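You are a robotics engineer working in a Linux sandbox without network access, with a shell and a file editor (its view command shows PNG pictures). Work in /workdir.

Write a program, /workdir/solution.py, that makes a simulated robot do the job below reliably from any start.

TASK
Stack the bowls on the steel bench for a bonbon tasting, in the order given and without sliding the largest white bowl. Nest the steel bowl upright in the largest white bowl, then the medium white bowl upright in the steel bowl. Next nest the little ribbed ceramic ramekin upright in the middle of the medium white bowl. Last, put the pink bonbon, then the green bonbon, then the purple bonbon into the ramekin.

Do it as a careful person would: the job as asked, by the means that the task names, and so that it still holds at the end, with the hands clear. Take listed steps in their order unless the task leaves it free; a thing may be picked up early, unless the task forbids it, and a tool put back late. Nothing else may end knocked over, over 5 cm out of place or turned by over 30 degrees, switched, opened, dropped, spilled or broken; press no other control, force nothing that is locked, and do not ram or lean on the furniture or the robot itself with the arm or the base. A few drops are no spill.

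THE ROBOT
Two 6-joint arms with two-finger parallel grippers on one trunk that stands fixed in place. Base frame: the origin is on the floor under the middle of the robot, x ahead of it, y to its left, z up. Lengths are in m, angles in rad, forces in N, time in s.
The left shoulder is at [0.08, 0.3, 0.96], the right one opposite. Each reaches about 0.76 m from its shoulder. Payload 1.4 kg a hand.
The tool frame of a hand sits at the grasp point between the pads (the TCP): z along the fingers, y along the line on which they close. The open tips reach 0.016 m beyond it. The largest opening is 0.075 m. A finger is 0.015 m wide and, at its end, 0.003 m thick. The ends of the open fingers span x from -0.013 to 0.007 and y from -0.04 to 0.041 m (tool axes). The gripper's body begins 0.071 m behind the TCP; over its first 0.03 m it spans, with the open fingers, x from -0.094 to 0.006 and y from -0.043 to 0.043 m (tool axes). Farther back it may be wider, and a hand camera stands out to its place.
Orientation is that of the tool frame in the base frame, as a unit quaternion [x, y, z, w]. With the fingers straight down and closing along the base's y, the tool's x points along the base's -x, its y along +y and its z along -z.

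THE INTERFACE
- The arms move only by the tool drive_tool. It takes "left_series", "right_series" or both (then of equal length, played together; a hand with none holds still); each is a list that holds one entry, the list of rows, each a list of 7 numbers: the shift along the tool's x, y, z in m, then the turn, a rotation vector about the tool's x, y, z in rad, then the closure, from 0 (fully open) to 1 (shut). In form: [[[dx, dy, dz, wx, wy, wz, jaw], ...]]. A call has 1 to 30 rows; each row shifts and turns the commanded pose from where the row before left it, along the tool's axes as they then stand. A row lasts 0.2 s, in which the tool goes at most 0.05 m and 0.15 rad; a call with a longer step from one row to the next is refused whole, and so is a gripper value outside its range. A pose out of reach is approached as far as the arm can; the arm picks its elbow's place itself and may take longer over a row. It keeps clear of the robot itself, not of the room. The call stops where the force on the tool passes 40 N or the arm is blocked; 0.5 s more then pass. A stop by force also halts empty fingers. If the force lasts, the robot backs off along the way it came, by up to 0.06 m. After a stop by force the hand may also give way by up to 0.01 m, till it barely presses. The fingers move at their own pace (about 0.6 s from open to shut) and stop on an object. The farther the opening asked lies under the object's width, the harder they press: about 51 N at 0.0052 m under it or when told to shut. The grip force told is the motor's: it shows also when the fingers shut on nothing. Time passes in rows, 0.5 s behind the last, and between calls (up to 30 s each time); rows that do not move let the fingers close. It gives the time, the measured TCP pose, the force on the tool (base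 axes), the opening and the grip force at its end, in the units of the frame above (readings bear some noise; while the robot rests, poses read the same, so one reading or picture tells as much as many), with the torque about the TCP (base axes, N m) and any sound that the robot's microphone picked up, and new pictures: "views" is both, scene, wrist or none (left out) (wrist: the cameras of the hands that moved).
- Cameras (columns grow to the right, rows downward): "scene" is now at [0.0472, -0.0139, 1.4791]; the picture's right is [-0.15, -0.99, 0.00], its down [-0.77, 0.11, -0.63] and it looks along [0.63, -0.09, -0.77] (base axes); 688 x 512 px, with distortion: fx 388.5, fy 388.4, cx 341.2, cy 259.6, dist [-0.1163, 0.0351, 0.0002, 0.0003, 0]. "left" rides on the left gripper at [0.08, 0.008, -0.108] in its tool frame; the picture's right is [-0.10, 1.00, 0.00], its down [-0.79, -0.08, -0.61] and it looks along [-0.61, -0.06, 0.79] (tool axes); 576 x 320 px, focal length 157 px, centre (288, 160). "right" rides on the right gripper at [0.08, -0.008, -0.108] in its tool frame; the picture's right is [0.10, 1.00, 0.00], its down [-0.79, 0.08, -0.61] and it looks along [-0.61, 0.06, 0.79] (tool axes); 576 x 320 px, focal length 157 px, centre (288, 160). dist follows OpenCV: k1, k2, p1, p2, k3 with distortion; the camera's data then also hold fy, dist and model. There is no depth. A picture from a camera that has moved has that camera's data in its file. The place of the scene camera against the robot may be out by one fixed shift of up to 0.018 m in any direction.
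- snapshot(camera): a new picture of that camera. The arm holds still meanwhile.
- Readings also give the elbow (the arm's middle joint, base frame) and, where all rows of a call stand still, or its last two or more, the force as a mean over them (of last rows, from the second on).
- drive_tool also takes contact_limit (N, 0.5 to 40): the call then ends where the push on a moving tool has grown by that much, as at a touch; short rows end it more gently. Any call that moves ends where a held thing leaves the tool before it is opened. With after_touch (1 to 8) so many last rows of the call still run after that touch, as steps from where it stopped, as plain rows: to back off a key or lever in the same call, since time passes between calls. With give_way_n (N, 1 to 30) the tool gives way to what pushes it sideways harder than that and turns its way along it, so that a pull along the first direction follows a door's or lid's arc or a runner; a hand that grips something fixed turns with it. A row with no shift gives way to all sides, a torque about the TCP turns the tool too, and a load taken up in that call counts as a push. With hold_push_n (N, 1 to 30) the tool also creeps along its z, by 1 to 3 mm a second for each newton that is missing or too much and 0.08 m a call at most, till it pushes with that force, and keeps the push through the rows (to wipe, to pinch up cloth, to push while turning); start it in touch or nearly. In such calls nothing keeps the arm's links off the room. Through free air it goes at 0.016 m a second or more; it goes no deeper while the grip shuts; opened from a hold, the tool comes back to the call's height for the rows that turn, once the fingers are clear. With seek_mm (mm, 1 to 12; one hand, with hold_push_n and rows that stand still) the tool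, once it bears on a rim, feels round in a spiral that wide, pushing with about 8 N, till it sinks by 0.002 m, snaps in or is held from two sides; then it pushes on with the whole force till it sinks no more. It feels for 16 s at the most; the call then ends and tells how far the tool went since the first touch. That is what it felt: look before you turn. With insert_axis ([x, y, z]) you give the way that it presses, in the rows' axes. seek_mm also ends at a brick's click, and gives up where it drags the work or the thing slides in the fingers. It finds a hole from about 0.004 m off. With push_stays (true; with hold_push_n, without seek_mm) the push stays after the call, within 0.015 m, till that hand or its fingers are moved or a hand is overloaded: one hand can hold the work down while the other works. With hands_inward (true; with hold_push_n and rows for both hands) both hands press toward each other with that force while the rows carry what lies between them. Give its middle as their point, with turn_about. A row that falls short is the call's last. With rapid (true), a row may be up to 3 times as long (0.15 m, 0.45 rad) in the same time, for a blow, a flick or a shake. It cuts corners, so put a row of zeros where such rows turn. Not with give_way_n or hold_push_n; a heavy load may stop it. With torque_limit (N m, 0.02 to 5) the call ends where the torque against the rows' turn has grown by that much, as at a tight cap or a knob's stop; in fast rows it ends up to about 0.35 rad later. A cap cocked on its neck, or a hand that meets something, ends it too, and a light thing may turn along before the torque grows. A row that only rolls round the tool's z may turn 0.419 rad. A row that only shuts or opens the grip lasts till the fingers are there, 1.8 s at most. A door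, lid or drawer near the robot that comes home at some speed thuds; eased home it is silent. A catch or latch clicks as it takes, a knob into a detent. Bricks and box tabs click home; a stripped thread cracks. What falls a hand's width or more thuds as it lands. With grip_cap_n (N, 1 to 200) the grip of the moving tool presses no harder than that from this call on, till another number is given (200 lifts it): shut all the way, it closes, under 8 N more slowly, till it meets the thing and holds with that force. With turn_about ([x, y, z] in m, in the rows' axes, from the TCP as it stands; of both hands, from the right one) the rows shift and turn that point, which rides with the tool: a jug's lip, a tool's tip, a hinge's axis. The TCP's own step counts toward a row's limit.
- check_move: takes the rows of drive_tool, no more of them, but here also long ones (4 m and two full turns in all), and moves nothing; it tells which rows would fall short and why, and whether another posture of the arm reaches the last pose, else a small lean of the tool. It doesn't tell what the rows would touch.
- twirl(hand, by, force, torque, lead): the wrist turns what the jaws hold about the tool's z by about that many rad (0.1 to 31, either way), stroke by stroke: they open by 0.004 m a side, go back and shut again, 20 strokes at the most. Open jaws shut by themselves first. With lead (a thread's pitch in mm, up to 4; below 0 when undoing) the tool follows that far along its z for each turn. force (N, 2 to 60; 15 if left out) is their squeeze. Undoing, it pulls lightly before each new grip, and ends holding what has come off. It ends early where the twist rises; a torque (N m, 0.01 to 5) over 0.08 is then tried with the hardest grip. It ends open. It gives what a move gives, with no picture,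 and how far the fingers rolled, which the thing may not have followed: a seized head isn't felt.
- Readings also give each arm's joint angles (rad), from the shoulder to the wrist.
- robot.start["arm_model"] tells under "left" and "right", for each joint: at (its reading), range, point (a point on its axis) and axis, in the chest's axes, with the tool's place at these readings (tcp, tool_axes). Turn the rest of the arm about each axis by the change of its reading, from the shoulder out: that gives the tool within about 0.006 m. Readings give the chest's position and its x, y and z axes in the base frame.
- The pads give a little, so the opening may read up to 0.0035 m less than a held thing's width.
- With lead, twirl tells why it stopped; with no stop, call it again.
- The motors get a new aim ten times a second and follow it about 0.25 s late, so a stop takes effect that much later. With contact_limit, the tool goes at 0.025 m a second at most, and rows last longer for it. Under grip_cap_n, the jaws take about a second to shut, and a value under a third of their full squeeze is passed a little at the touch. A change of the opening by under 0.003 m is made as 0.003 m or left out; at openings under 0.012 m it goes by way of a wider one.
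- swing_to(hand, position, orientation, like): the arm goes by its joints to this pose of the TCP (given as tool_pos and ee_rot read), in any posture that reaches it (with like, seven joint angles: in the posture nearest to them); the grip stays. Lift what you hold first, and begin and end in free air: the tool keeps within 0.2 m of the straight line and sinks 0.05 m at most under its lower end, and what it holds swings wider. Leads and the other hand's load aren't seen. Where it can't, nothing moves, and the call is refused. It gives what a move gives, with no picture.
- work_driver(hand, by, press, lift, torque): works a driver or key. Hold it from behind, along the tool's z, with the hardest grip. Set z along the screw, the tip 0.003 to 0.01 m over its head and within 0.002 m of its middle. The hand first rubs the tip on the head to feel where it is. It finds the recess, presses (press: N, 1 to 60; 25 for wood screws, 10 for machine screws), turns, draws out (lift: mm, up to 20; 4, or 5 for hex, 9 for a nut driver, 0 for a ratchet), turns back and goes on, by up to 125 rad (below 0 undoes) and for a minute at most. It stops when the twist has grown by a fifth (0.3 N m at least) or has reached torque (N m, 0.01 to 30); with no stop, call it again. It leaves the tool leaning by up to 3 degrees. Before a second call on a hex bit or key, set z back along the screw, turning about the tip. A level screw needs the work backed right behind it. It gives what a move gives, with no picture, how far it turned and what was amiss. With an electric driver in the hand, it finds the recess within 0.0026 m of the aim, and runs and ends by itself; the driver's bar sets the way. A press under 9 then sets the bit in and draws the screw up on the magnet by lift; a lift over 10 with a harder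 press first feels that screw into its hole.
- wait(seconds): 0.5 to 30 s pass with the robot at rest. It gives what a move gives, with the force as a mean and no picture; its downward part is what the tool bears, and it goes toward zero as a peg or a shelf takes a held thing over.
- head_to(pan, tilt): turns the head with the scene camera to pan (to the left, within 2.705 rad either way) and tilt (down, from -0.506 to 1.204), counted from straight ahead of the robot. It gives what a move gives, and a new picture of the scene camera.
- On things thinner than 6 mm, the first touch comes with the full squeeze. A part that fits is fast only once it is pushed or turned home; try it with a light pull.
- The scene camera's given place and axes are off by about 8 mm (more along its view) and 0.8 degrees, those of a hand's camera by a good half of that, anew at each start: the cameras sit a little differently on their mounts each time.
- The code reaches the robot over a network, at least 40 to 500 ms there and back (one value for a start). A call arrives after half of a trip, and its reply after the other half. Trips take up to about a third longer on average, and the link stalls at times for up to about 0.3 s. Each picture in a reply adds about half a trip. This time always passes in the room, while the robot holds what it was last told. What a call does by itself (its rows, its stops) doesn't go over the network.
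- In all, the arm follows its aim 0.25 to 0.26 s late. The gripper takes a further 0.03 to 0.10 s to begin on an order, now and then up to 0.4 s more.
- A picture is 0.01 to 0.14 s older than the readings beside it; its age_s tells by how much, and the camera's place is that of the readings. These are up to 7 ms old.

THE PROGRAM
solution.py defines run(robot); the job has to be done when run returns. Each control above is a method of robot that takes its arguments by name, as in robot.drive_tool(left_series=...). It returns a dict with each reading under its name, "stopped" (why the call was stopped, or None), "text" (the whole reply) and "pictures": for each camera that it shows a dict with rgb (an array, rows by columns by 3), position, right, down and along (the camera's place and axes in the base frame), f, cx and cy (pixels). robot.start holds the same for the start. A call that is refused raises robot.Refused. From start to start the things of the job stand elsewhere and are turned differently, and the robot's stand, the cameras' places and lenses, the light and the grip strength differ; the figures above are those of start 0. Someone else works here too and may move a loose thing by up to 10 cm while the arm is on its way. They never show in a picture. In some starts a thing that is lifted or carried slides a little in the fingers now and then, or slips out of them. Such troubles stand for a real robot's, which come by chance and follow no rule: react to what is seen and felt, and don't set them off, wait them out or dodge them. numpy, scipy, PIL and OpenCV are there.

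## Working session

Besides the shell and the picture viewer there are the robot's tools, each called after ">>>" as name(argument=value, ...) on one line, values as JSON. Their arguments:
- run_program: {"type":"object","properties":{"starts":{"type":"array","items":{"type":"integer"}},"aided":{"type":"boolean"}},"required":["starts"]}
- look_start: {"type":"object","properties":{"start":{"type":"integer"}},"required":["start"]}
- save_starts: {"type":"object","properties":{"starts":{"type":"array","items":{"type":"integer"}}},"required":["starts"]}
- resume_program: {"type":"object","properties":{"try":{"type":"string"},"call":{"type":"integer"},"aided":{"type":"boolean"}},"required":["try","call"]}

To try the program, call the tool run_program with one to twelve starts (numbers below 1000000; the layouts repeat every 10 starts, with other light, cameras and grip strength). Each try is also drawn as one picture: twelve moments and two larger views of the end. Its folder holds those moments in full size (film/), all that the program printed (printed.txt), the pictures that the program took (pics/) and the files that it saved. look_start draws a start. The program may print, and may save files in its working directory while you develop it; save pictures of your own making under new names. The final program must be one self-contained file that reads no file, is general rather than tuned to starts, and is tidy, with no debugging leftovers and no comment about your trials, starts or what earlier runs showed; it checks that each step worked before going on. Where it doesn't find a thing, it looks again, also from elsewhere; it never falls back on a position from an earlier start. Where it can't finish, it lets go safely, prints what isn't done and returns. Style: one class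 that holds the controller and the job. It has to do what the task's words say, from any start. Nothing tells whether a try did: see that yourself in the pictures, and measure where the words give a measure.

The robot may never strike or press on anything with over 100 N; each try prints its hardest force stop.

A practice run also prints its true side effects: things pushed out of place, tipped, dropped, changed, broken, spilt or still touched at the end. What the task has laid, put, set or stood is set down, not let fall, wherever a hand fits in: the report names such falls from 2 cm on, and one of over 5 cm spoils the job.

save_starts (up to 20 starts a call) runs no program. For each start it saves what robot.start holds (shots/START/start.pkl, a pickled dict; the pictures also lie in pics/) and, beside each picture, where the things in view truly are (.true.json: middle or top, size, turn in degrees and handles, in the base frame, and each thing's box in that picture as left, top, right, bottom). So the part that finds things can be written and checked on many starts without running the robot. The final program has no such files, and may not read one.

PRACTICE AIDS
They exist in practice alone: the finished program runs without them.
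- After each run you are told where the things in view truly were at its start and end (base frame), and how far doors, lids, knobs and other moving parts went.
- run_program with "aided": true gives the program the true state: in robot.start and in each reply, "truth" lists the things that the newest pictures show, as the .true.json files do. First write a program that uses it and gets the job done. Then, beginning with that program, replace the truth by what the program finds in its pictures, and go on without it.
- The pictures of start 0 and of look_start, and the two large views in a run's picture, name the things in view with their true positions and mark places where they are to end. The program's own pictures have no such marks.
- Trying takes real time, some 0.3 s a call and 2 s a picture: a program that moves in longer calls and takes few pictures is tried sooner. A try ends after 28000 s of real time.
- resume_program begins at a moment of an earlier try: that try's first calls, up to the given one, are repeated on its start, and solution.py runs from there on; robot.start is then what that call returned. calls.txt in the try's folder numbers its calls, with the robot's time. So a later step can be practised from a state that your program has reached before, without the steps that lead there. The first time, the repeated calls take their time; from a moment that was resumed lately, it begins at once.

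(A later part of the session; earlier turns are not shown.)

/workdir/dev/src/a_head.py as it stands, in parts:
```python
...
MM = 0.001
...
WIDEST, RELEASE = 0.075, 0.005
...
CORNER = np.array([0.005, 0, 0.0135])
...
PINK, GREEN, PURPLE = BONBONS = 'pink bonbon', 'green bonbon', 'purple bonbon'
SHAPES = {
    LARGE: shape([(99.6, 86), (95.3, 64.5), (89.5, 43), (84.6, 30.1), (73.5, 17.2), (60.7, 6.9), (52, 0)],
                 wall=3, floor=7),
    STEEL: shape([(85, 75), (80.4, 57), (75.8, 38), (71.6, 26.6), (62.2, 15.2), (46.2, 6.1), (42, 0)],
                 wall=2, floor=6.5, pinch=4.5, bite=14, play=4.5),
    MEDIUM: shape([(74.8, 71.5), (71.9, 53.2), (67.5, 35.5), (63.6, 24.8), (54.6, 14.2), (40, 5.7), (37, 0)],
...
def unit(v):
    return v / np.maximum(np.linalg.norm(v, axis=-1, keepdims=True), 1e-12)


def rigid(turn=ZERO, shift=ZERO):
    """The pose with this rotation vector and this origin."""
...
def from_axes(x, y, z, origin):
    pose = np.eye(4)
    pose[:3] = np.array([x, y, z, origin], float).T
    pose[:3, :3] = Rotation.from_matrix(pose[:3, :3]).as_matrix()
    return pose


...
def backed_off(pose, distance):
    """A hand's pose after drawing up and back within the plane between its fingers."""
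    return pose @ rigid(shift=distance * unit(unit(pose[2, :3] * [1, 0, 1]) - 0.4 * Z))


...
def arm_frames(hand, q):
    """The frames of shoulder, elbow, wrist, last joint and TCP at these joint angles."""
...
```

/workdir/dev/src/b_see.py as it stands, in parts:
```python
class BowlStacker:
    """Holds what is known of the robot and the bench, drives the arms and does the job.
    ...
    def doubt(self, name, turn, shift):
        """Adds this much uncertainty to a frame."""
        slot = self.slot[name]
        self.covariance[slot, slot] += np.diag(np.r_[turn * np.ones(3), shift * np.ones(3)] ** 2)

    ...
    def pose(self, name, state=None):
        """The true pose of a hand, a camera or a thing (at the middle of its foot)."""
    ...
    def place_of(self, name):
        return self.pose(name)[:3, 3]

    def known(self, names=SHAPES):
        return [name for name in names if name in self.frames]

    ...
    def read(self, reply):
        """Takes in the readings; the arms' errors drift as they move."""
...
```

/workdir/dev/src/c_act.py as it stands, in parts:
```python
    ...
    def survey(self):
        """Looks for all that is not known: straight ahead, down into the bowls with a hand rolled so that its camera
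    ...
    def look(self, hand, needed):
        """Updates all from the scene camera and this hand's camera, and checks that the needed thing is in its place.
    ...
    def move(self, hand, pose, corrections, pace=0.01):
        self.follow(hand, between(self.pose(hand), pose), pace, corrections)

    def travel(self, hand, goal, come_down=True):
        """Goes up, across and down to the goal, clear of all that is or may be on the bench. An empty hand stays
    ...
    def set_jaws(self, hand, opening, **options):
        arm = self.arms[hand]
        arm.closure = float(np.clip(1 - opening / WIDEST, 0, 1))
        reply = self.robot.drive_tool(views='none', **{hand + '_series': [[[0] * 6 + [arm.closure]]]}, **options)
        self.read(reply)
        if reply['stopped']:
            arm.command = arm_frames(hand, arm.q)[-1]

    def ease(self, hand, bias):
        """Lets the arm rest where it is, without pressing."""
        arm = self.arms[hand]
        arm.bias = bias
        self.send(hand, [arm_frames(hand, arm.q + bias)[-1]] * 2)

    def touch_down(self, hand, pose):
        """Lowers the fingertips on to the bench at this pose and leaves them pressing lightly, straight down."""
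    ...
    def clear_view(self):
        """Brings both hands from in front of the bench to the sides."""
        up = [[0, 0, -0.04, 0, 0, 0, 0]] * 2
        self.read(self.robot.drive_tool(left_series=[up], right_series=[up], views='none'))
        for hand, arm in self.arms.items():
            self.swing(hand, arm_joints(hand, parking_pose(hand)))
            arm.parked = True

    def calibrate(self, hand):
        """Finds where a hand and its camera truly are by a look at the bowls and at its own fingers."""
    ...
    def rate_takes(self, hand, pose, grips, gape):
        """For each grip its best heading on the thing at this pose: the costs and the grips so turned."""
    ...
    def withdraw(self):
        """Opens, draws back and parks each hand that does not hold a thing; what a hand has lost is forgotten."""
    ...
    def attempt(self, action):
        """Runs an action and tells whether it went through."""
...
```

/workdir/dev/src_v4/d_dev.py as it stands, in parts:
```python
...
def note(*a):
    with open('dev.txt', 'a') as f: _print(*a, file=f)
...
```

```bash
cd /workdir/dev; cp -r src src_v5; cat > src/x_exp7.py <<'EOF'

class Exp(Dev):
    out = ''
    def update(s, views, hands=()): return BowlStacker.update(s, views, hands)
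    def fit(s, views, names):
        r = super().fit(views, [n for n in names if n not in BOWLS[1:] or not s.only])
        for n in s.known(names): r.setdefault(n, SimpleNamespace(cameras=set(), missed=False, gone=False, support=0, weight=0))
        return r
    only = False
    def jaws(s, hand, opening, rows=1, **o):
        arm = s.arms[hand]; arm.closure = float(1 - opening / WIDEST)
        r = s.robot.drive_tool(views='none', **{hand + '_series': [[[0, 0, 0, 0, 0, 0, arm.closure]] * rows]}, **o); s.read(r)
        if r['stopped']: arm.command = arm_frames(hand, arm.q)[-1]
        return f'{arm.opening * 1e3:.1f}/{arm.squeeze:.1f}' + '!' * bool(r['stopped'])
    def series(s, hand, name, count, pitch):
        arm = s.arms[hand]; s.tag = name
        for p in np.radians(np.arange(pitch, 66, 3)):
            cos, sin = np.cos(p), np.sin(p); x, z = -sin * Z - cos * Y, -cos * Z + sin * Y
            g = from_axes(x, np.cross(z, x), z, 3 * MM * Z - SHAPES[name].aim * Y) @ rigid(shift=-CORNER)
            c, g = s.rate_takes(hand, s.pose(name), g[None], 0.046); g = g[0]
            if c[0] < 1.9 or np.isfinite(c[0]) and p > 0.8: break
        s.set_jaws(hand, 0.046, grip_cap_n=2)
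        s.travel(hand, backed_off(s.pose(name) @ g, 0.05)); s.look(hand, name)
        s.move(hand, backed_off(s.pose(name) @ g, 0.03), 1, 0.015); s.look(hand, name)
        s.touch_down(hand, s.pose(name) @ g); s.look(hand, None)
        a = unit(g[:3, 2] * [1, 1, 0]); m = (s.place_of(hand) - (s.pose(name) @ g)[:3, 3]) * 1e3
        note('SER', name[:3], f'{np.degrees(p):.0f} {m @ a:.1f} {m[2]:.1f}'); low = 0
        for k in range(count):
            cap = (1, 2, 3)[s.rng.integers(3)]; T = s.rng.uniform(0.033, 0.042)
            pre = s.jaws(hand, T); t0 = s.robot.last['time']
            r1 = s.jaws(hand, 0, grip_cap_n=cap); dt = s.robot.last['time'] - t0
            s.read(s.robot.wait(seconds=0.5))
            note('CL', name[:3], k, cap, pre, r1, f'{arm.opening * 1e3:.1f}/{arm.squeeze:.1f}', f'{dt:.1f}')
            if arm.opening > 0.032: s.ease(hand, arm.bias)
            low = low + 1 if arm.opening < 0.0245 else 0
            if low >= 3 or arm.opening < 0.012: break
        s.jaws(hand, 0.044); s.move(hand, backed_off(s.pose(hand), 0.05), 0, 0.02); s.doubt(name, 0, np.array([0.006, 0.006, 0]))
    def work(s):
        s.rng = np.random.default_rng(int(s.robot.start['pictures']['scene']['rgb'].sum()))
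        s.clear_view(); s.survey()
        for hand, name, n in ('right', PINK, 3), ('left', GREEN, 3), ('left', PURPLE, 3):
            for i in range(n):
                try:
                    if not s.arms[hand].calibrated: s.calibrate(hand)
                    s.only = True
                    if name not in s.frames: s.withdraw(); s.survey()
                    if name not in s.frames or s.place_of(name)[0] < 0.505: continue
                    s.series(hand, name, 12, (26, 32)[i % 2] if name == PURPLE else (38, 44)[i % 2])
                except (RuntimeError, s.robot.Refused) as e:
                    note('ERR', e); s.attempt(lambda: s.set_jaws(hand, 0.044)); s.attempt(s.withdraw)
        s.withdraw()
Dev = Exp
EOF
cat src/a_head.py src/b_see.py src/c_act.py src/d_dev.py src/x_exp7.py > ../solution.py; python3 -c "import ast;ast.parse(open('../solution.py').read())"
```

```text
(no output)
```

>>> run_program(starts=[20,21,22,23,28,29], aided=true)

```text
start 20: the program ran to its end; ended at 370 s after 307 calls; force stops 0; side effects: bonbon blackcurrant broken; picture: runs/030_start20/film.png
truly, at the start (base frame, m): mixing bowl middle [0.594, -0.348, 0.938], turned 139.0 degrees; mixing bowl middle [0.581, -0.038, 0.943], turned -171.0 degrees; weighing bowl middle [0.64, 0.16, 0.935], turned 0.0 degrees; ramekin middle [0.61, 0.351, 0.923], turned 132.0 degrees; heart bonbon middle [0.544, -0.197, 0.907], turned -180.0 degrees; pointed bonbon middle [0.531, 0.236, 0.912], turned -146.0 degrees; domed bonbon middle [0.517, 0.135, 0.909], turned -129.0 degrees; round bonbon middle [0.6, 0.48, 0.91], turned 0.0 degrees; domed bonbon middle [0.829, 0.385, 0.913], turned -100.0 degrees; open gift box middle [0.84, 0.23, 0.916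], turned -90.0 degrees
truly, at the end (base frame, m): mixing bowl middle [0.594, -0.348, 0.938], turned 139.0 degrees; mixing bowl middle [0.581, -0.038, 0.943], turned -171.0 degrees; weighing bowl middle [0.64, 0.16, 0.935], turned 0.0 degrees; ramekin middle [0.61, 0.351, 0.923], turned 132.0 degrees; heart bonbon middle [0.587, -0.169, 0.907], turned -153.0 degrees; pointed bonbon middle [0.525, 0.236, 0.912], turned -154.0 degrees; domed bonbon middle [0.509, 0.13, 0.909], turned -131.0 degrees; round bonbon middle [0.6, 0.48, 0.91], turned 0.0 degrees

start 21: the program ran to its end; ended at 430 s after 353 calls; force stops 0; side effects: bonbon rose broken; picture: runs/030_start21/film.png
truly, at the start (base frame, m): mixing bowl middle [0.711, -0.399, 0.938], turned -163.0 degrees; mixing bowl middle [0.69, -0.06, 0.943], turned 0.0 degrees; weighing bowl middle [0.746, 0.182, 0.935], turned 87.0 degrees; ramekin middle [0.657, 0.369, 0.923], turned -126.0 degrees; heart bonbon middle [0.59, -0.182, 0.907], turned 0.0 degrees; pointed bonbon middle [0.566, 0.141, 0.912], turned -48.0 degrees; domed bonbon middle [0.627, 0.132, 0.909], turned 29.0 degrees; round bonbon middle [0.65, 0.48, 0.91], turned 0.0 degrees
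truly, at the end (base frame, m): mixing bowl middle [0.711, -0.399, 0.938], turned -163.0 degrees; mixing bowl middle [0.69, -0.06, 0.943], turned 0.0 degrees; weighing bowl middle [0.752, 0.185, 0.935], turned 87.0 degrees; ramekin middle [0.657, 0.369, 0.923], turned -126.0 degrees; heart bonbon middle [0.591, -0.182, 0.908], turned 5.0 degrees; pointed bonbon middle [0.575, 0.118, 0.912], turned -59.0 degrees; domed bonbon middle [0.687, 0.11, 0.909], turned 10.0 degrees; round bonbon middle [0.65, 0.48, 0.91], turned 0.0 degrees

start 22: the program ran to its end; ended at 573 s after 402 calls; force stops 0; side effects: bonbon rose broken; picture: runs/030_start22/film.png
truly, at the start (base frame, m): mixing bowl middle [0.687, -0.357, 0.938], turned 92.0 degrees; mixing bowl middle [0.64, -0.06, 0.943], turned 0.0 degrees; weighing bowl middle [0.685, 0.137, 0.935], turned -83.0 degrees; ramekin middle [0.565, 0.283, 0.923], turned 87.0 degrees; heart bonbon middle [0.515, -0.287, 0.907], turned -93.0 degrees; pointed bonbon middle [0.516, 0.179, 0.912], turned 179.0 degrees; domed bonbon middle [0.527, 0.072, 0.909], turned 162.0 degrees; round bonbon middle [0.6, 0.48, 0.91], turned 0.0 degrees; domed bonbon middle [0.829, 0.385, 0.913], turned -100.0 degrees; open gift box middle [0.84, 0.23, 0.916], turned -90.0 degrees
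truly, at the end (base frame, m): mixing bowl middle [0.687, -0.357, 0.938], turned 92.0 degrees; mixing bowl middle [0.64, -0.06, 0.943], turned 0.0 degrees; weighing bowl middle [0.685, 0.137, 0.935], turned -83.0 degrees; ramekin middle [0.565, 0.283, 0.923], turned 87.0 degrees; heart bonbon middle [0.554, -0.337, 0.908], turned -93.0 degrees; pointed bonbon middle [0.513, 0.178, 0.912], turned 180.0 degrees; domed bonbon middle [0.529, 0.059, 0.909], turned 176.0 degrees; round bonbon middle [0.6, 0.48, 0.91], turned 0.0 degrees

start 23: the program ran to its end; ended at 518 s after 416 calls; force stops 0; side effects: bonbon rose broken; picture: runs/030_start23/film.png
truly, at the start (base frame, m): mixing bowl middle [0.675, -0.392, 0.938], turned 83.0 degrees; mixing bowl middle [0.584, -0.062, 0.943], turned 102.0 degrees; weighing bowl middle [0.64, 0.16, 0.935], turned 0.0 degrees; ramekin middle [0.587, 0.397, 0.923], turned -20.0 degrees; heart bonbon middle [0.601, -0.262, 0.907], turned 163.0 degrees; pointed bonbon middle [0.599, 0.286, 0.912], turned 10.0 degrees; domed bonbon middle [0.518, 0.139, 0.909], turned 81.0 degrees; round bonbon middle [0.6, 0.48, 0.91], turned 0.0 degrees; domed bonbon middle [0.829, 0.385, 0.913], turned -100.0 degrees; open gift box middle [0.84, 0.23, 0.916], turned -90.0 degrees
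truly, at the end (base frame, m): mixing bowl middle [0.675, -0.392, 0.938], turned 83.0 degrees; mixing bowl middle [0.584, -0.062, 0.943], turned 102.0 degrees; weighing bowl middle [0.64, 0.16, 0.935], turned 0.0 degrees; ramekin middle [0.587, 0.397, 0.923], turned -20.0 degrees; heart bonbon middle [0.594, -0.248, 0.908], turned -177.0 degrees; pointed bonbon middle [0.625, 0.258, 0.912], turned 11.0 degrees; domed bonbon middle [0.51, 0.135, 0.909], turned 92.0 degrees; round bonbon middle [0.6, 0.48, 0.91], turned 0.0 degrees

start 28: the program ran to its end; ended at 544 s after 352 calls; force stops 0; side effects: bonbon rose broken; picture: runs/030_start28/film.png
truly, at the start (base frame, m): mixing bowl middle [0.722, -0.327, 0.938], turned -11.0 degrees; mixing bowl middle [0.647, -0.088, 0.943], turned 173.0 degrees; weighing bowl middle [0.713, 0.152, 0.935], turned -87.0 degrees; ramekin middle [0.682, 0.343, 0.923], turned 148.0 degrees; heart bonbon middle [0.562, -0.251, 0.907], turned -98.0 degrees; pointed bonbon middle [0.568, 0.348, 0.912], turned -4.0 degrees; domed bonbon middle [0.598, 0.166, 0.909], turned -124.0 degrees; round bonbon middle [0.65, 0.48, 0.91], turned 0.0 degrees
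truly, at the end (base frame, m): mixing bowl middle [0.722, -0.327, 0.938], turned -11.0 degrees; mixing bowl middle [0.647, -0.088, 0.943], turned 173.0 degrees; weighing bowl middle [0.713, 0.152, 0.935], turned -87.0 degrees; ramekin middle [0.682, 0.343, 0.923], turned 148.0 degrees; heart bonbon middle [0.585, -0.228, 0.908], turned -42.0 degrees; pointed bonbon middle [0.623, 0.255, 0.912], turned 2.0 degrees; domed bonbon middle [0.601, 0.159, 0.909], turned -93.0 degrees; round bonbon middle [0.65, 0.48, 0.91], turned 0.0 degrees

start 29: the program ran to its end; ended at 633 s after 468 calls; force stops 0; side effects: bonbon rose broken; picture: runs/030_start29/film.png
truly, at the start (base frame, m): mixing bowl middle [0.648, -0.429, 0.938], turned -72.0 degrees; mixing bowl middle [0.64, -0.11, 0.943], turned 0.0 degrees; weighing bowl middle [0.64, 0.11, 0.935], turned 0.0 degrees; ramekin middle [0.567, 0.324, 0.923], turned 75.0 degrees; heart bonbon middle [0.524, -0.238, 0.907], turned 177.0 degrees; pointed bonbon middle [0.634, 0.218, 0.912], turned -79.0 degrees; domed bonbon middle [0.517, 0.081, 0.909], turned -146.0 degrees; round bonbon middle [0.6, 0.43, 0.91], turned 0.0 degrees; domed bonbon middle [0.829, 0.335, 0.913], turned -100.0 degrees; domed bonbon middle [0.828, 0.397, 0.913], turned -105.0 degrees
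truly, at the end (base frame, m): mixing bowl middle [0.648, -0.429, 0.938], turned -72.0 degrees; mixing bowl middle [0.64, -0.11, 0.943], turned 0.0 degrees; weighing bowl middle [0.64, 0.11, 0.935], turned 0.0 degrees; ramekin middle [0.567, 0.324, 0.923], turned 75.0 degrees; heart bonbon middle [0.522, -0.234, 0.907], turned -172.0 degrees; pointed bonbon middle [0.641, 0.22, 0.912], turned -79.0 degrees; domed bonbon middle [0.512, 0.075, 0.909], turned -133.0 degrees; round bonbon middle [0.6, 0.43, 0.91], turned 0.0 degrees
```

```bash
cd /workdir; for s in 20 21 22 23 28 29; do echo "== $s"; grep -h "^CL\|^SER\|^ERR" runs/030_start$s/dev.txt | awk '{if($1!="CL")printf "\n%s: ", $0; else printf "c%s %s>%s t%s | ", $4,$6,$7,$8}' | cut -c1-520; echo; done
```

```text
== 20

SER pin 38 -1.6 -4.0: c2 19.6/2.3>19.6/2.6 t2.1 | c3 3.0/0.2!>0.0/39.5 t2.2 | 
SER pin 44 1.2 -2.7: c1 0.0/22.8>0.0/23.5 t3.0 | 
SER pin 38 2.8 -3.6: c3 25.2/2.6>25.2/2.3 t1.4 | c3 0.0/14.2>0.0/13.9 t2.6 | 
SER gre 38 -0.6 2.1: c2 26.8/3.1>26.8/3.6 t1.8 | c1 25.6/4.2>25.6/4.7 t1.2 | c3 24.0/4.3>24.0/4.1 t2.0 | c1 22.0/4.4>22.0/5.1 t2.5 | c1 23.2/1.8>23.2/2.1 t1.6 | 
SER gre 44 -1.0 1.4: c1 28.0/1.7>28.0/1.5 t1.4 | c3 27.0/4.7>27.0/5.4 t1.4 | c2 27.4/2.9>27.4/2.6 t1.6 | c2 27.2/3.8>27.2/4.2 t1.4 | c2 27.6/2.6>27.6/2.5 t1.2 | c2 27.8/2.9>27.8/2.7 t1.3 | c3 27.4/3.6>27.4/4.0 t1.6 | c3 26.8/5.6>26.8/5.7 t1.4 | c3 26.8/4.9>26.8/5.5 t1.8 | c1 27.4/3.4>27.4/3.7 t1.2 | c2 27.8/2.2>27.8/1.9 t1.2 | c3 28.0/1.5>25.2/3.3 t1.2 | 
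SER gre 38 -1.1 1.3: c2 26.4/5.2>26.4/5.1 t1.4 | c2 26.8/2.0>26.8/2.2 t1.5 | c1 26.4/3.3>26.4/3.3 t1.4 | c2 26.8/1.5>26.8/1.5 t1.4 | c2 27.2/2.1>27.2/1.7 t1.6 | c2 26.6/3.0>26.6/3.3 t1.5 | c3 26.4/4.0>26.4/3.7 t1.4 | c2 26.4/2.5>26.4/2.1 t1.6 | c2 26.4/3.3>26.4/3.2 t1.4 | c1 27.6/0.7>27.6/0.6 t1.2 | c1 26.4/4.1>26.4/4.1 t1.8 | c3 25.8/6.8>25.6/6.4 t1.4 | 
SER pur 26 -0.6 1.5: c2 28.0/0.8>24.4/16.4 t1.2 | c1 24.4/3.6>24.4/2.7 t1.6 | c2 24.6/1.6>24.6/1.6 t1.6 | c2 25.0/1.9>25.0/1.8 t1.8 | c3 23.6/6.0>23.6/5.3 t1.8 | c1 25.0/1.8>25.0/1.7 t1.9 | c1 25.2/0.9>25.2/0.8 t1.4 | c2 24.6/2.1>24.6/2.4 t1.8 | c3 23.2/10.3>20.6/15.6 t1.4 | c2 22.0/4.7>22.0/4.0 t1.6 | c1 22.6/2.9>22.6/2.4 t1.8 | 
SER pur 32 -1.3 1.9: c3 23.2/3.2>23.2/2.7 t1.8 | c2 22.0/5.5>22.0/5.1 t1.8 | c2 23.2/1.4>23.2/1.3 t1.5 | 
SER pur 26 -0.3 1.4: c1 23.2/1.2>23.2/1.6 t1.8 | c1 22.0/5.0>22.0/4.5 t2.0 | c3 21.8/4.5>21.8/4.7 t1.8 | 

== 21

SER pin 38 1.2 2.4: c1 26.7/4.1>27.0/3.8 t1.1 | c3 26.7/4.3>26.7/4.3 t1.3 | c2 26.4/4.5>26.4/5.1 t1.6 | c1 27.0/3.1>27.0/3.1 t1.4 | c1 26.7/4.0>26.7/3.4 t1.4 | c1 27.8/0.3>27.8/0.4 t1.6 | c1 27.3/2.1>27.3/2.4 t1.3 | c1 25.5/17.0>24.6/4.0 t1.5 | c3 24.9/5.6>24.9/5.3 t2.0 | c3 25.5/3.0>25.5/3.4 t1.6 | c3 24.6/6.4>24.6/5.9 t1.8 | c1 25.8/1.3>25.8/1.7 t1.2 | 
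SER pin 44 0.6 -0.4: c1 25.5/3.4>25.5/2.8 t1.4 | c3 24.6/6.5>24.6/6.5 t1.5 | c2 25.8/1.5>25.8/0.9 t1.5 | c2 23.2/5.2>24.1/5.7 t2.5 | c2 24.1/5.8>24.1/5.8 t2.0 | c3 24.6/3.5>24.6/2.9 t1.6 | c2 24.6/4.3>24.6/4.0 t1.6 | c1 24.4/4.6>24.4/4.9 t1.3 | c2 24.1/5.9>23.8/5.9 t2.5 | c3 23.8/5.3>23.8/5.8 t1.6 | 
SER pin 38 1.3 3.9: c2 24.4/6.2>24.4/6.4 t1.6 | c1 24.4/5.3>24.4/5.9 t2.2 | c1 25.8/0.9>25.8/1.1 t1.5 | c1 24.6/4.4>24.6/3.9 t1.5 | c2 24.4/5.1>24.4/5.3 t1.7 | c2 25.2/2.4>25.2/2.0 t1.7 | c2 24.6/3.9>24.9/4.2 t1.8 | c1 25.2/1.5>25.2/2.6 t1.8 | c2 25.5/1.2>25.5/1.5 t1.5 | c2 23.5/10.9>23.8/6.3 t1.5 | c1 25.2/1.4>25.2/1.3 t1.4 | c3 24.1/5.0>24.1/5.0 t2.0 | 
SER gre 38 -0.5 -0.8: c3 27.8/2.5>27.8/1.9 t1.3 | c2 27.3/3.1>27.3/3.1 t1.5 | c1 27.0/3.5>27.0/4.2 t1.4 | c3 26.4/6.2>26.4/5.9 t1.0 | c3 27.8/2.2>27.8/2.1 t1.2 | c1 26.7/5.1>26.7/4.9 t1.4 | c3 27.0/10.9>25.5/6.9 t1.6 | c2 24.4/17.8>25.2/6.2 t1.8 | c1 25.8/4.1>25.8/4.0 t1.5 | c3 23.8/3.6>23.8/3.2 t1.7 | c2 23.2/1.9>23.2/2.7 t2.0 | c2 22.3/1.6>22.3/1.6 t1.7 | 
SER gre 44 0.1 -2.1: c3 22.6/3.1>22.6/2.6 t1.5 | c1 21.2/2.6>21.2/2.7 t1.8 | c1 20.9/2.1>20.9/2.0 t2.2 | 
SER gre 38 -2.1 -0.8: c3 25.2/2.5>25.2/1.8 t1.5 | c2 24.6/3.8>24.6/3.5 t1.8 | c1 24.1/3.0>24.1/3.1 t1.3 | c1 24.4/2.5>24.4/2.4 t1.5 | c1 24.9/1.3>24.9/1.6 t1.5 | c2 23.5/3.5>23.5/4.0 t1.8 | c3 22.9/3.4>22.9/3.0 t2.0 | c1 22.6/3.7>22.6/2.6 t2.0 | 
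SER pur 32 -0.1 -0.0: c3 25.8/9.9>22.6/18.9 t1.3 | c2 18.3/7.1>13.9/6.7 t1.9 | c2 0.0/0.0>0.0/0.1 t2.9 | 
SER pur 35 1.9 -1.1: c3 12.2/0.0>0.0/5.3 t2.3 | 
SER pur 38 -0.1 -1.8: c1 26.7/3.2>26.7/3.0 t1.6 | c3 15.4/10.1>15.4/6.6 t2.6 | c1 0.0/25.3>0.0/25.6 t2.8 | 

== 22

ERR The pink bonbon is not seen where it was expected.: 
SER pin 44 0.2 4.2: c3 27.7/2.7>27.7/2.9 t1.2 | c3 26.7/6.0>26.7/5.5 t1.6 | c2 27.4/3.2>27.4/4.2 t2.0 | c3 28.1/2.4>28.1/2.5 t1.5 | c1 27.4/3.3>27.4/3.6 t1.6 | c2 27.4/5.0>27.4/4.5 t1.5 | c2 27.1/5.0>27.1/5.2 t1.7 | c2 27.7/3.0>27.7/3.0 t1.3 | c2 27.1/6.1>26.7/4.5 t1.3 | c1 26.1/17.7>25.1/5.1 t1.8 | c2 25.4/3.2>25.4/3.2 t1.8 | c3 24.8/6.1>24.8/5.7 t2.7 | 
SER pin 38 0.0 2.8: c3 25.4/3.4>25.4/3.0 t1.6 | c3 24.1/5.7>24.1/5.9 t2.5 | c1 24.8/3.8>24.8/3.4 t1.8 | c2 24.4/4.6>24.4/4.9 t2.2 | c2 24.4/5.1>24.4/5.7 t1.9 | c3 25.4/1.9>25.4/1.3 t1.4 | c3 24.8/4.0>24.8/4.1 t1.6 | c2 25.1/1.8>25.1/1.5 t1.8 | c1 24.1/5.1>24.1/4.5 t2.6 | c1 25.1/1.2>25.1/1.3 t1.6 | c1 25.1/0.6>25.1/0.9 t1.8 | c2 23.8/4.2>23.8/4.8 t1.6 | 
SER gre 38 0.6 0.7: c1 26.7/4.3>26.7/3.9 t1.6 | c2 27.1/2.6>27.1/2.8 t1.3 | c1 27.4/2.4>27.4/2.2 t2.0 | c3 26.1/5.4>26.1/5.4 t1.8 | c2 26.7/3.6>26.7/3.1 t1.4 | c3 27.1/2.6>27.1/2.4 t2.0 | c1 26.1/9.7>25.4/5.7 t1.4 | c2 25.7/4.7>25.7/4.4 t1.4 | c3 26.1/3.7>26.1/3.1 t2.0 | c2 25.7/4.4>25.7/4.7 t1.5 | c3 24.1/16.0>25.1/6.2 t1.8 | c2 25.1/4.8>25.1/5.9 t1.6 | 
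SER gre 44 -0.6 0.9: c1 26.4/2.6>26.4/2.7 t1.7 | c3 26.7/2.6>26.7/1.8 t1.6 | c1 26.1/3.3>26.1/3.6 t1.8 | c2 25.7/3.7>25.7/3.4 t1.9 | c2 25.7/5.4>25.7/5.2 t1.8 | c2 27.1/1.4>27.1/1.8 t1.3 | c1 27.1/0.8>27.1/1.0 t1.6 | c2 26.4/2.6>26.4/3.2 t1.4 | c1 26.1/3.9>26.1/4.3 t1.4 | c2 26.1/4.9>26.1/5.2 t1.6 | c2 25.7/5.2>25.7/5.0 t2.0 | c2 27.1/1.9>27.1/1.7 t1.6 | 
SER gre 38 -0.8 -1.9: c2 26.4/2.0>26.4/1.8 t1.4 | c2 25.7/2.7>25.7/3.0 t1.6 | c2 25.1/5.3>25.1/5.9 t1.6 | c3 25.7/3.7>25.7/3.1 t1.6 | c3 25.4/4.2>25.4/4.0 t1.8 | c3 25.4/4.7>25.4/4.6 t1.8 | c2 25.4/9.5>24.8/5.4 t1.4 | c3 26.1/1.6>26.1/2.1 t1.6 | c2 25.1/4.9>25.1/5.0 t2.0 | c3 25.7/4.0>25.7/3.2 t1.5 | c2 25.7/2.0>25.7/1.9 t1.8 | c2 25.4/4.0>25.4/2.6 t1.7 | 
SER pur 26 -0.8 1.2: c3 23.1/4.2>23.1/2.6 t1.9 | c1 26.4/2.3>26.1/1.8 t1.4 | c1 21.5/1.7>21.5/1.5 t2.0 | c3 11.9/0.1>0.0/0.1 t2.6 | 
SER pur 32 -0.9 0.5: c2 26.4/5.7>26.4/5.4 t1.3 | c3 27.1/3.3>27.1/3.0 t1.6 | c2 26.4/4.8>26.4/5.1 t1.8 | c2 26.1/3.6>26.1/3.4 t1.8 | c1 26.4/1.9>26.4/1.5 t1.7 | c2 26.1/2.8>26.1/3.2 t1.8 | c3 25.4/4.5>25.4/3.8 t1.5 | c3 24.1/7.6>22.4/5.5 t1.8 | c3 26.1/3.5>26.1/3.6 t1.8 | c3 25.4/4.5>25.4/4.4 t1.8 | c2 25.4/3.8>25.4/4.2 t1.7 | c1 27.7/1.7>27.7/1.4 t1.3 | 
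SER pur 26 0.8 2.6: c2 28.1/1.7>28.1/1.2 t1.4 | c3 23.1/3.6>23.1/3.2 t1.8 | c1 26.4/1.0>26.4/0.2 t2.1 | c2 22.4/4.8>22.4/4.6 t2.0 | c2 23.1/8.3>11.6/0.1 t2.0 | 

== 23

SER pin 38 -0.1 -0.2: c3 27.2/5.7>27.2/6.9 t1.8 | c3 26.4/20.0>26.4/5.7 t2.0 | c2 27.6/1.2>27.6/1.5 t1.7 | c2 26.8/3.5>26.8/3.1 t1.8 | c2 27.2/1.9>27.2/2.7 t1.6 | c2 26.4/6.1>26.4/5.9 t2.0 | c1 26.8/2.8>26.8/3.2 t1.6 | c1 26.8/2.1>26.8/2.3 t1.4 | c1 27.2/1.2>27.2/1.1 t1.4 | c3 26.0/5.4>26.0/5.4 t1.6 | c3 26.0/5.8>26.0/5.5 t1.6 | c3 26.4/3.5>26.4/3.6 t1.4 | 
SER pin 44 -1.7 -0.0: c3 26.8/2.6>26.8/1.9 t1.8 | c1 27.2/0.3>27.2/1.5 t1.4 | c1 26.4/3.1>26.4/2.3 t1.8 | c2 25.2/6.4>25.2/5.7 t1.6 | c3 25.2/6.5>25.2/6.1 t1.8 | c3 25.6/3.3>25.6/3.7 t1.2 | c2 26.0/3.6>26.0/3.4 t1.8 | c1 24.8/10.5>24.8/5.2 t1.3 | c3 24.8/6.0>24.8/6.1 t1.4 | c1 24.4/20.1>24.0/6.9 t2.0 | c2 24.0/18.8>24.4/5.5 t1.8 | c1 25.2/1.9>25.2/1.7 t1.8 | 
SER pin 38 0.7 -0.0: c2 25.2/3.3>25.2/2.4 t1.9 | c3 25.6/2.0>25.6/2.1 t1.6 | c3 24.4/5.0>24.4/5.4 t2.0 | c2 24.8/2.9>24.8/2.9 t1.3 | c1 25.2/2.5>24.8/2.2 t1.6 | c2 24.8/4.2>24.8/4.5 t1.6 | c2 24.8/3.0>24.8/2.5 t1.4 | c3 25.2/2.4>25.2/2.5 t1.4 | c2 25.2/1.1>25.2/2.1 t1.6 | c3 24.0/6.8>24.0/6.4 t2.3 | c1 24.0/5.0>24.0/6.3 t2.1 | c1 25.2/1.8>25.2/2.3 t1.8 | 
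SER gre 38 -1.6 -1.9: c1 27.2/1.9>27.2/1.6 t1.2 | c2 24.4/4.3>24.4/5.2 t1.2 | c3 13.6/0.1!>0.0/16.4 t1.9 | 
SER gre 44 -0.1 -1.9: c1 26.4/1.4>26.4/1.9 t1.6 | c2 26.0/2.3>26.0/2.3 t1.4 | c3 20.8/2.3>20.8/2.3 t1.6 | c1 18.0/1.8>18.0/1.6 t2.2 | c2 18.4/1.4>0.0/4.0 t1.8 | 
SER gre 38 -1.0 -2.7: c3 25.2/2.0>25.2/2.1 t1.6 | c1 25.6/1.3>25.6/1.4 t1.6 | c3 23.2/3.3>23.2/2.8 t1.8 | c1 22.8/3.3>22.8/4.0 t1.8 | c2 23.2/2.6>23.2/1.9 t1.8 | 
SER pur 26 -0.3 0.9: c1 32.0/1.2>32.0/0.6 t5.6 | c3 27.6/3.1>27.6/2.5 t1.5 | c1 28.0/1.8>28.0/1.7 t1.6 | c3 26.8/4.7>26.8/4.8 t1.4 | c3 27.6/3.3>27.6/3.1 t1.4 | c1 26.8/4.9>26.8/5.1 t1.4 | c1 27.2/3.6>27.2/3.2 t1.2 | c1 27.2/4.6>27.2/3.8 t1.6 | c3 26.4/4.6>26.4/5.4 t1.4 | c3 25.2/9.0>24.0/6.9 t1.2 | c3 25.6/2.0>25.6/2.2 t1.6 | c3 26.0/1.6>24.0/11.9 t1.4 | 
SER pur 32 -0.6 0.2: c2 36.8/3.2>36.8/3.1 t5.6 | c2 30.4/2.0>30.4/1.6 t5.6 | c3 25.6/4.0>25.6/3.5 t1.4 | c1 25.6/4.0>25.6/4.5 t1.8 | c1 25.6/5.3>25.6/4.7 t1.6 | c1 26.0/2.9>26.0/2.5 t1.6 | c3 26.4/2.0>26.4/1.5 t1.7 | c1 25.6/5.1>25.6/5.0 t1.6 | c2 26.8/2.2>26.8/0.5 t1.6 | c3 25.6/4.6>25.6/4.9 t1.7 | c3 25.6/4.3>25.6/4.8 t1.4 | c2 26.0/2.7>26.0/2.3 t1.6 | 
SER pur 26 0.8 0.9: c1 26.4/4.2>26.4/2.8 t1.7 | c2 26.8/1.7>26.8/2.1 t1.6 | c1 27.2/1.5>27.2/1.2 t1.4 | c1 27.2/1.2>27.2/1.1 t1.7 | c2 26.8/2.6>26.8/2.8 t1.6 | c1 26.4/3.4>26.4/3.1 t1.6 | c1 26.8/2.9>26.8/3.1 t1.3 | c3 25.2/7.4>25.2/7.0 t1.2 | c3 26.8/2.3>26.0/16.2 t1.4 | c1 25.6/4.8>25.6/4.9 t1.4 | c3 26.4/3.6>26.4/3.0 t1.8 | c3 26.0/4.8>26.0/4.3 t1.6 | 

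== 28

SER pin 38 -0.0 -2.3: c1 27.8/4.8>27.8/4.7 t1.7 | c3 27.6/4.9>27.6/5.6 t1.7 | c1 25.7/2.9>25.7/6.1 t2.3 | c1 23.9/21.3>23.9/5.4 t2.2 | c1 23.9/5.5>23.9/5.8 t2.2 | c3 25.2/1.8>25.2/2.4 t1.9 | c3 23.1/21.3>23.7/6.5 t2.3 | c3 24.7/1.5>22.6/7.9 t1.8 | c1 23.9/1.5>23.9/1.1 t2.0 | 
SER pin 44 -1.4 -2.1: c3 0.3/0.1>0.3/0.4 t3.3 | 
SER pin 38 2.5 -1.9: c1 27.8/0.9>27.8/0.6 t1.5 | c2 0.0/10.1>0.0/9.8 t2.9 | 
ERR The green bonbon is not seen where it was expected.: 
SER gre 44 0.0 -2.2: c2 28.1/4.3>28.1/3.8 t1.7 | c1 28.6/2.7>28.6/2.9 t1.3 | c3 28.1/3.8>28.1/4.1 t1.7 | c3 27.8/4.1>27.8/4.0 t1.9 | c3 27.3/6.0>27.3/5.7 t1.7 | c1 27.8/4.4>27.8/3.9 t1.5 | c2 28.1/3.2>28.1/3.3 t1.6 | c1 27.8/4.1>27.8/3.9 t1.9 | c3 27.0/6.5>27.0/6.2 t1.5 | c3 27.8/3.6>27.8/4.1 t1.7 | c2 28.3/3.7>28.3/3.2 t1.5 | c2 28.6/2.4>28.6/2.3 t1.9 | 
SER gre 38 -0.9 -2.6: c2 27.0/0.9>27.0/1.6 t1.9 | c2 26.5/2.5>26.5/2.7 t2.1 | c3 22.6/3.3>22.6/3.5 t2.1 | c3 3.9/0.1!>0.0/34.2 t2.6 | 
SER pur 26 -0.4 -0.3: c2 27.8/1.9>27.8/1.7 t2.5 | c2 26.5/5.4>26.5/5.4 t2.1 | c2 27.8/2.2>27.8/2.0 t1.5 | c2 27.3/2.5>27.3/3.2 t1.9 | c2 26.5/6.2>26.5/5.6 t1.6 | c3 27.0/4.2>27.0/4.1 t1.7 | c2 27.0/4.0>27.0/2.8 t1.9 | c1 27.3/2.8>27.3/2.4 t1.9 | c2 26.5/5.9>26.5/6.1 t1.5 | c1 27.3/4.1>27.3/3.4 t1.7 | c2 26.5/6.4>26.5/6.6 t1.9 | c1 26.5/5.7>26.5/6.1 t1.7 | 
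SER pur 32 1.8 -1.4: c3 23.1/12.9>22.4/6.0 t2.4 | c1 27.3/0.6>27.3/0.5 t1.8 | c2 27.8/2.1>27.6/1.4 t1.9 | c2 27.0/2.8>27.0/2.9 t2.1 | c3 26.0/4.3>26.0/4.7 t1.9 | c3 26.0/6.0>26.0/5.5 t1.7 | c1 26.5/4.8>26.5/4.3 t1.7 | c1 27.0/2.7>27.0/3.0 t1.7 | c2 26.8/4.0>26.8/3.2 t1.7 | c1 26.5/4.3>26.5/4.6 t1.7 | c2 27.6/1.3>27.6/1.0 t1.7 | c3 25.7/6.5>25.7/6.4 t1.7 | 
SER pur 26 0.4 1.4: c2 28.9/15.1>26.0/6.5 t2.0 | c1 23.9/10.6>22.4/6.8 t2.1 | c2 26.8/1.5>26.8/1.5 t1.5 | c2 26.3/3.0>26.3/2.9 t1.5 | c1 26.5/1.8>26.5/2.2 t1.5 | c1 26.0/3.3>26.0/3.2 t1.9 | c2 25.7/3.9>25.7/4.1 t1.7 | c1 27.0/1.7>27.0/1.0 t1.3 | c2 26.5/2.6>26.5/2.5 t1.5 | c1 24.4/12.4>24.7/6.2 t2.0 | c3 25.5/4.5>25.5/3.5 t2.4 | c2 26.0/2.8>26.0/3.6 t1.5 | 

== 29

SER pin 38 1.0 3.5: c2 27.2/6.5>27.2/6.0 t1.4 | c3 27.0/12.3>27.2/5.0 t1.2 | c1 26.7/5.2>27.0/5.2 t2.1 | c3 27.0/5.2>27.0/5.0 t1.9 | c1 27.5/2.6>27.5/2.6 t1.9 | c3 27.2/3.1>27.0/3.2 t1.5 | c1 25.3/4.4>26.0/5.3 t2.5 | c2 26.7/2.3>26.7/3.1 t1.7 | c3 26.0/5.0>26.0/4.4 t1.6 | c1 27.5/0.7>27.5/0.9 t1.4 | c2 26.0/3.0>26.0/3.3 t1.8 | c2 25.0/17.4>25.0/5.7 t1.6 | 
SER pin 44 1.2 1.6: c3 25.0/3.9>25.0/4.5 t1.7 | c2 25.5/2.5>25.5/2.4 t1.5 | c3 24.8/5.7>24.8/5.9 t2.5 | c1 26.0/2.2>26.0/1.4 t2.0 | c3 24.8/5.1>24.8/5.1 t2.7 | c1 26.0/0.4>26.0/1.2 t1.8 | c1 25.5/2.8>25.5/2.3 t1.9 | c3 24.5/13.8>24.5/5.4 t1.5 | c2 25.3/2.7>25.3/3.4 t2.0 | c1 24.5/5.0>24.5/5.6 t2.9 | c3 25.3/2.9>25.3/2.8 t1.5 | c3 24.5/14.6>24.3/6.1 t1.7 | 
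SER pin 38 0.9 3.5: c1 24.3/17.8>24.8/5.3 t1.8 | c2 24.8/4.0>24.8/4.1 t2.4 | c2 23.5/16.6>24.3/5.9 t2.0 | c1 25.0/2.9>25.0/2.6 t1.9 | c3 24.5/3.8>24.5/3.2 t1.7 | c3 24.0/6.1>24.0/6.5 t2.0 | c3 24.0/5.2>24.0/5.8 t2.5 | c1 25.3/0.9>25.3/0.9 t1.6 | c2 24.3/4.8>24.3/4.8 t1.7 | c1 25.5/0.5>25.5/0.9 t1.9 | c1 25.0/2.5>25.0/1.5 t1.5 | c1 24.0/19.5>24.0/4.9 t2.3 | 
SER gre 47 0.5 -0.2: c2 28.0/4.5>28.0/4.4 t1.5 | c1 28.5/2.9>28.5/2.1 t1.6 | c3 27.5/5.1>27.5/5.7 t1.6 | c1 27.0/16.8>27.0/4.8 t1.8 | c1 27.0/5.2>27.0/5.1 t2.4 | c2 27.0/4.9>27.0/4.8 t1.5 | c3 26.5/6.7>26.5/5.9 t1.8 | c2 26.7/5.6>26.7/5.4 t1.8 | c2 27.5/3.2>27.5/3.3 t2.0 | c3 28.0/2.0>28.0/2.3 t1.7 | c1 28.3/1.3>28.3/1.6 t1.3 | c2 26.2/9.4>26.2/5.2 t1.7 | 
SER gre 47 -0.2 0.3: c1 27.2/4.3>27.2/4.3 t2.3 | c2 26.2/5.8>26.2/6.2 t1.9 | c1 25.3/5.1>26.0/5.7 t1.9 | c2 27.5/1.9>27.5/1.8 t1.3 | c3 26.0/6.0>26.0/6.6 t1.5 | c2 26.2/5.9>26.2/5.7 t1.5 | c3 26.5/4.7>26.5/5.6 t1.8 | c3 27.0/4.0>27.0/3.5 t1.5 | c2 27.0/4.7>27.0/4.5 t1.8 | c1 27.5/2.9>27.5/2.8 t1.8 | c1 28.0/1.8>28.0/1.0 t1.8 | c2 26.7/4.6>26.7/4.6 t1.9 | 
SER gre 47 0.6 -0.2: c3 26.7/5.1>26.7/5.4 t1.7 | c3 27.5/3.3>27.5/3.4 t1.4 | c1 27.0/4.0>27.0/3.5 t1.7 | c1 27.5/3.1>27.5/2.4 t1.7 | c1 27.8/1.8>27.8/1.5 t1.5 | c3 27.2/2.9>27.2/3.0 t1.9 | c2 27.8/1.8>27.8/1.4 t1.5 | c1 27.2/2.9>27.2/2.7 t1.4 | c1 27.0/3.8>27.0/4.0 t1.6 | c3 27.5/2.2>27.5/2.9 t1.4 | c2 28.0/1.7>28.0/2.0 t1.5 | c2 26.2/10.3>26.0/5.3 t1.3 | 
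SER pur 26 0.6 0.9: c2 32.8/1.2>32.5/1.5 t5.7 | c1 24.3/2.6>24.3/2.2 t1.5 | c3 23.5/5.6>23.5/5.0 t1.8 | c2 23.5/5.1>23.5/4.9 t1.8 | 
SER pur 32 1.1 -0.8: c3 27.0/4.2>27.0/3.5 t2.4 | c1 28.0/1.0>28.0/1.8 t1.8 | c2 26.5/5.9>26.5/5.1 t1.7 | c2 26.5/5.1>26.5/5.7 t1.5 | c3 27.2/3.3>27.2/3.6 t1.3 | c2 27.0/3.9>27.0/3.6 t1.5 | c2 26.5/10.8>26.0/5.2 t1.4 | c1 27.5/1.8>27.5/1.9 t1.8 | c1 27.8/1.2>27.8/1.0 t1.4 | c1 25.3/8.1>25.5/5.0 t1.8 | c2 25.7/5.8>25.7/5.6 t1.8 | c3 26.0/5.3>26.0/4.9 t1.7 | 
SER pur 26 2.9 0.0: c1 26.7/3.2>26.7/3.4 t1.6 | c1 28.0/1.0>28.0/0.5 t1.2 | c3 26.5/3.5>26.5/3.8 t1.4 | c3 26.0/5.1>26.0/5.5 t1.6 | c2 26.7/3.1>26.7/3.8 t1.9 | c2 26.5/3.6>26.5/3.8 t1.5 | c2 27.8/0.9>27.8/1.9 t1.3 | c2 27.2/2.4>27.2/1.9 t1.3 | c1 26.7/2.7>26.7/2.6 t1.8 | c3 26.5/3.6>26.5/3.4 t1.6 | c2 27.0/3.2>27.0/2.2 t1.5 | c2 26.7/3.0>26.7/3.4 t1.7 | 
```

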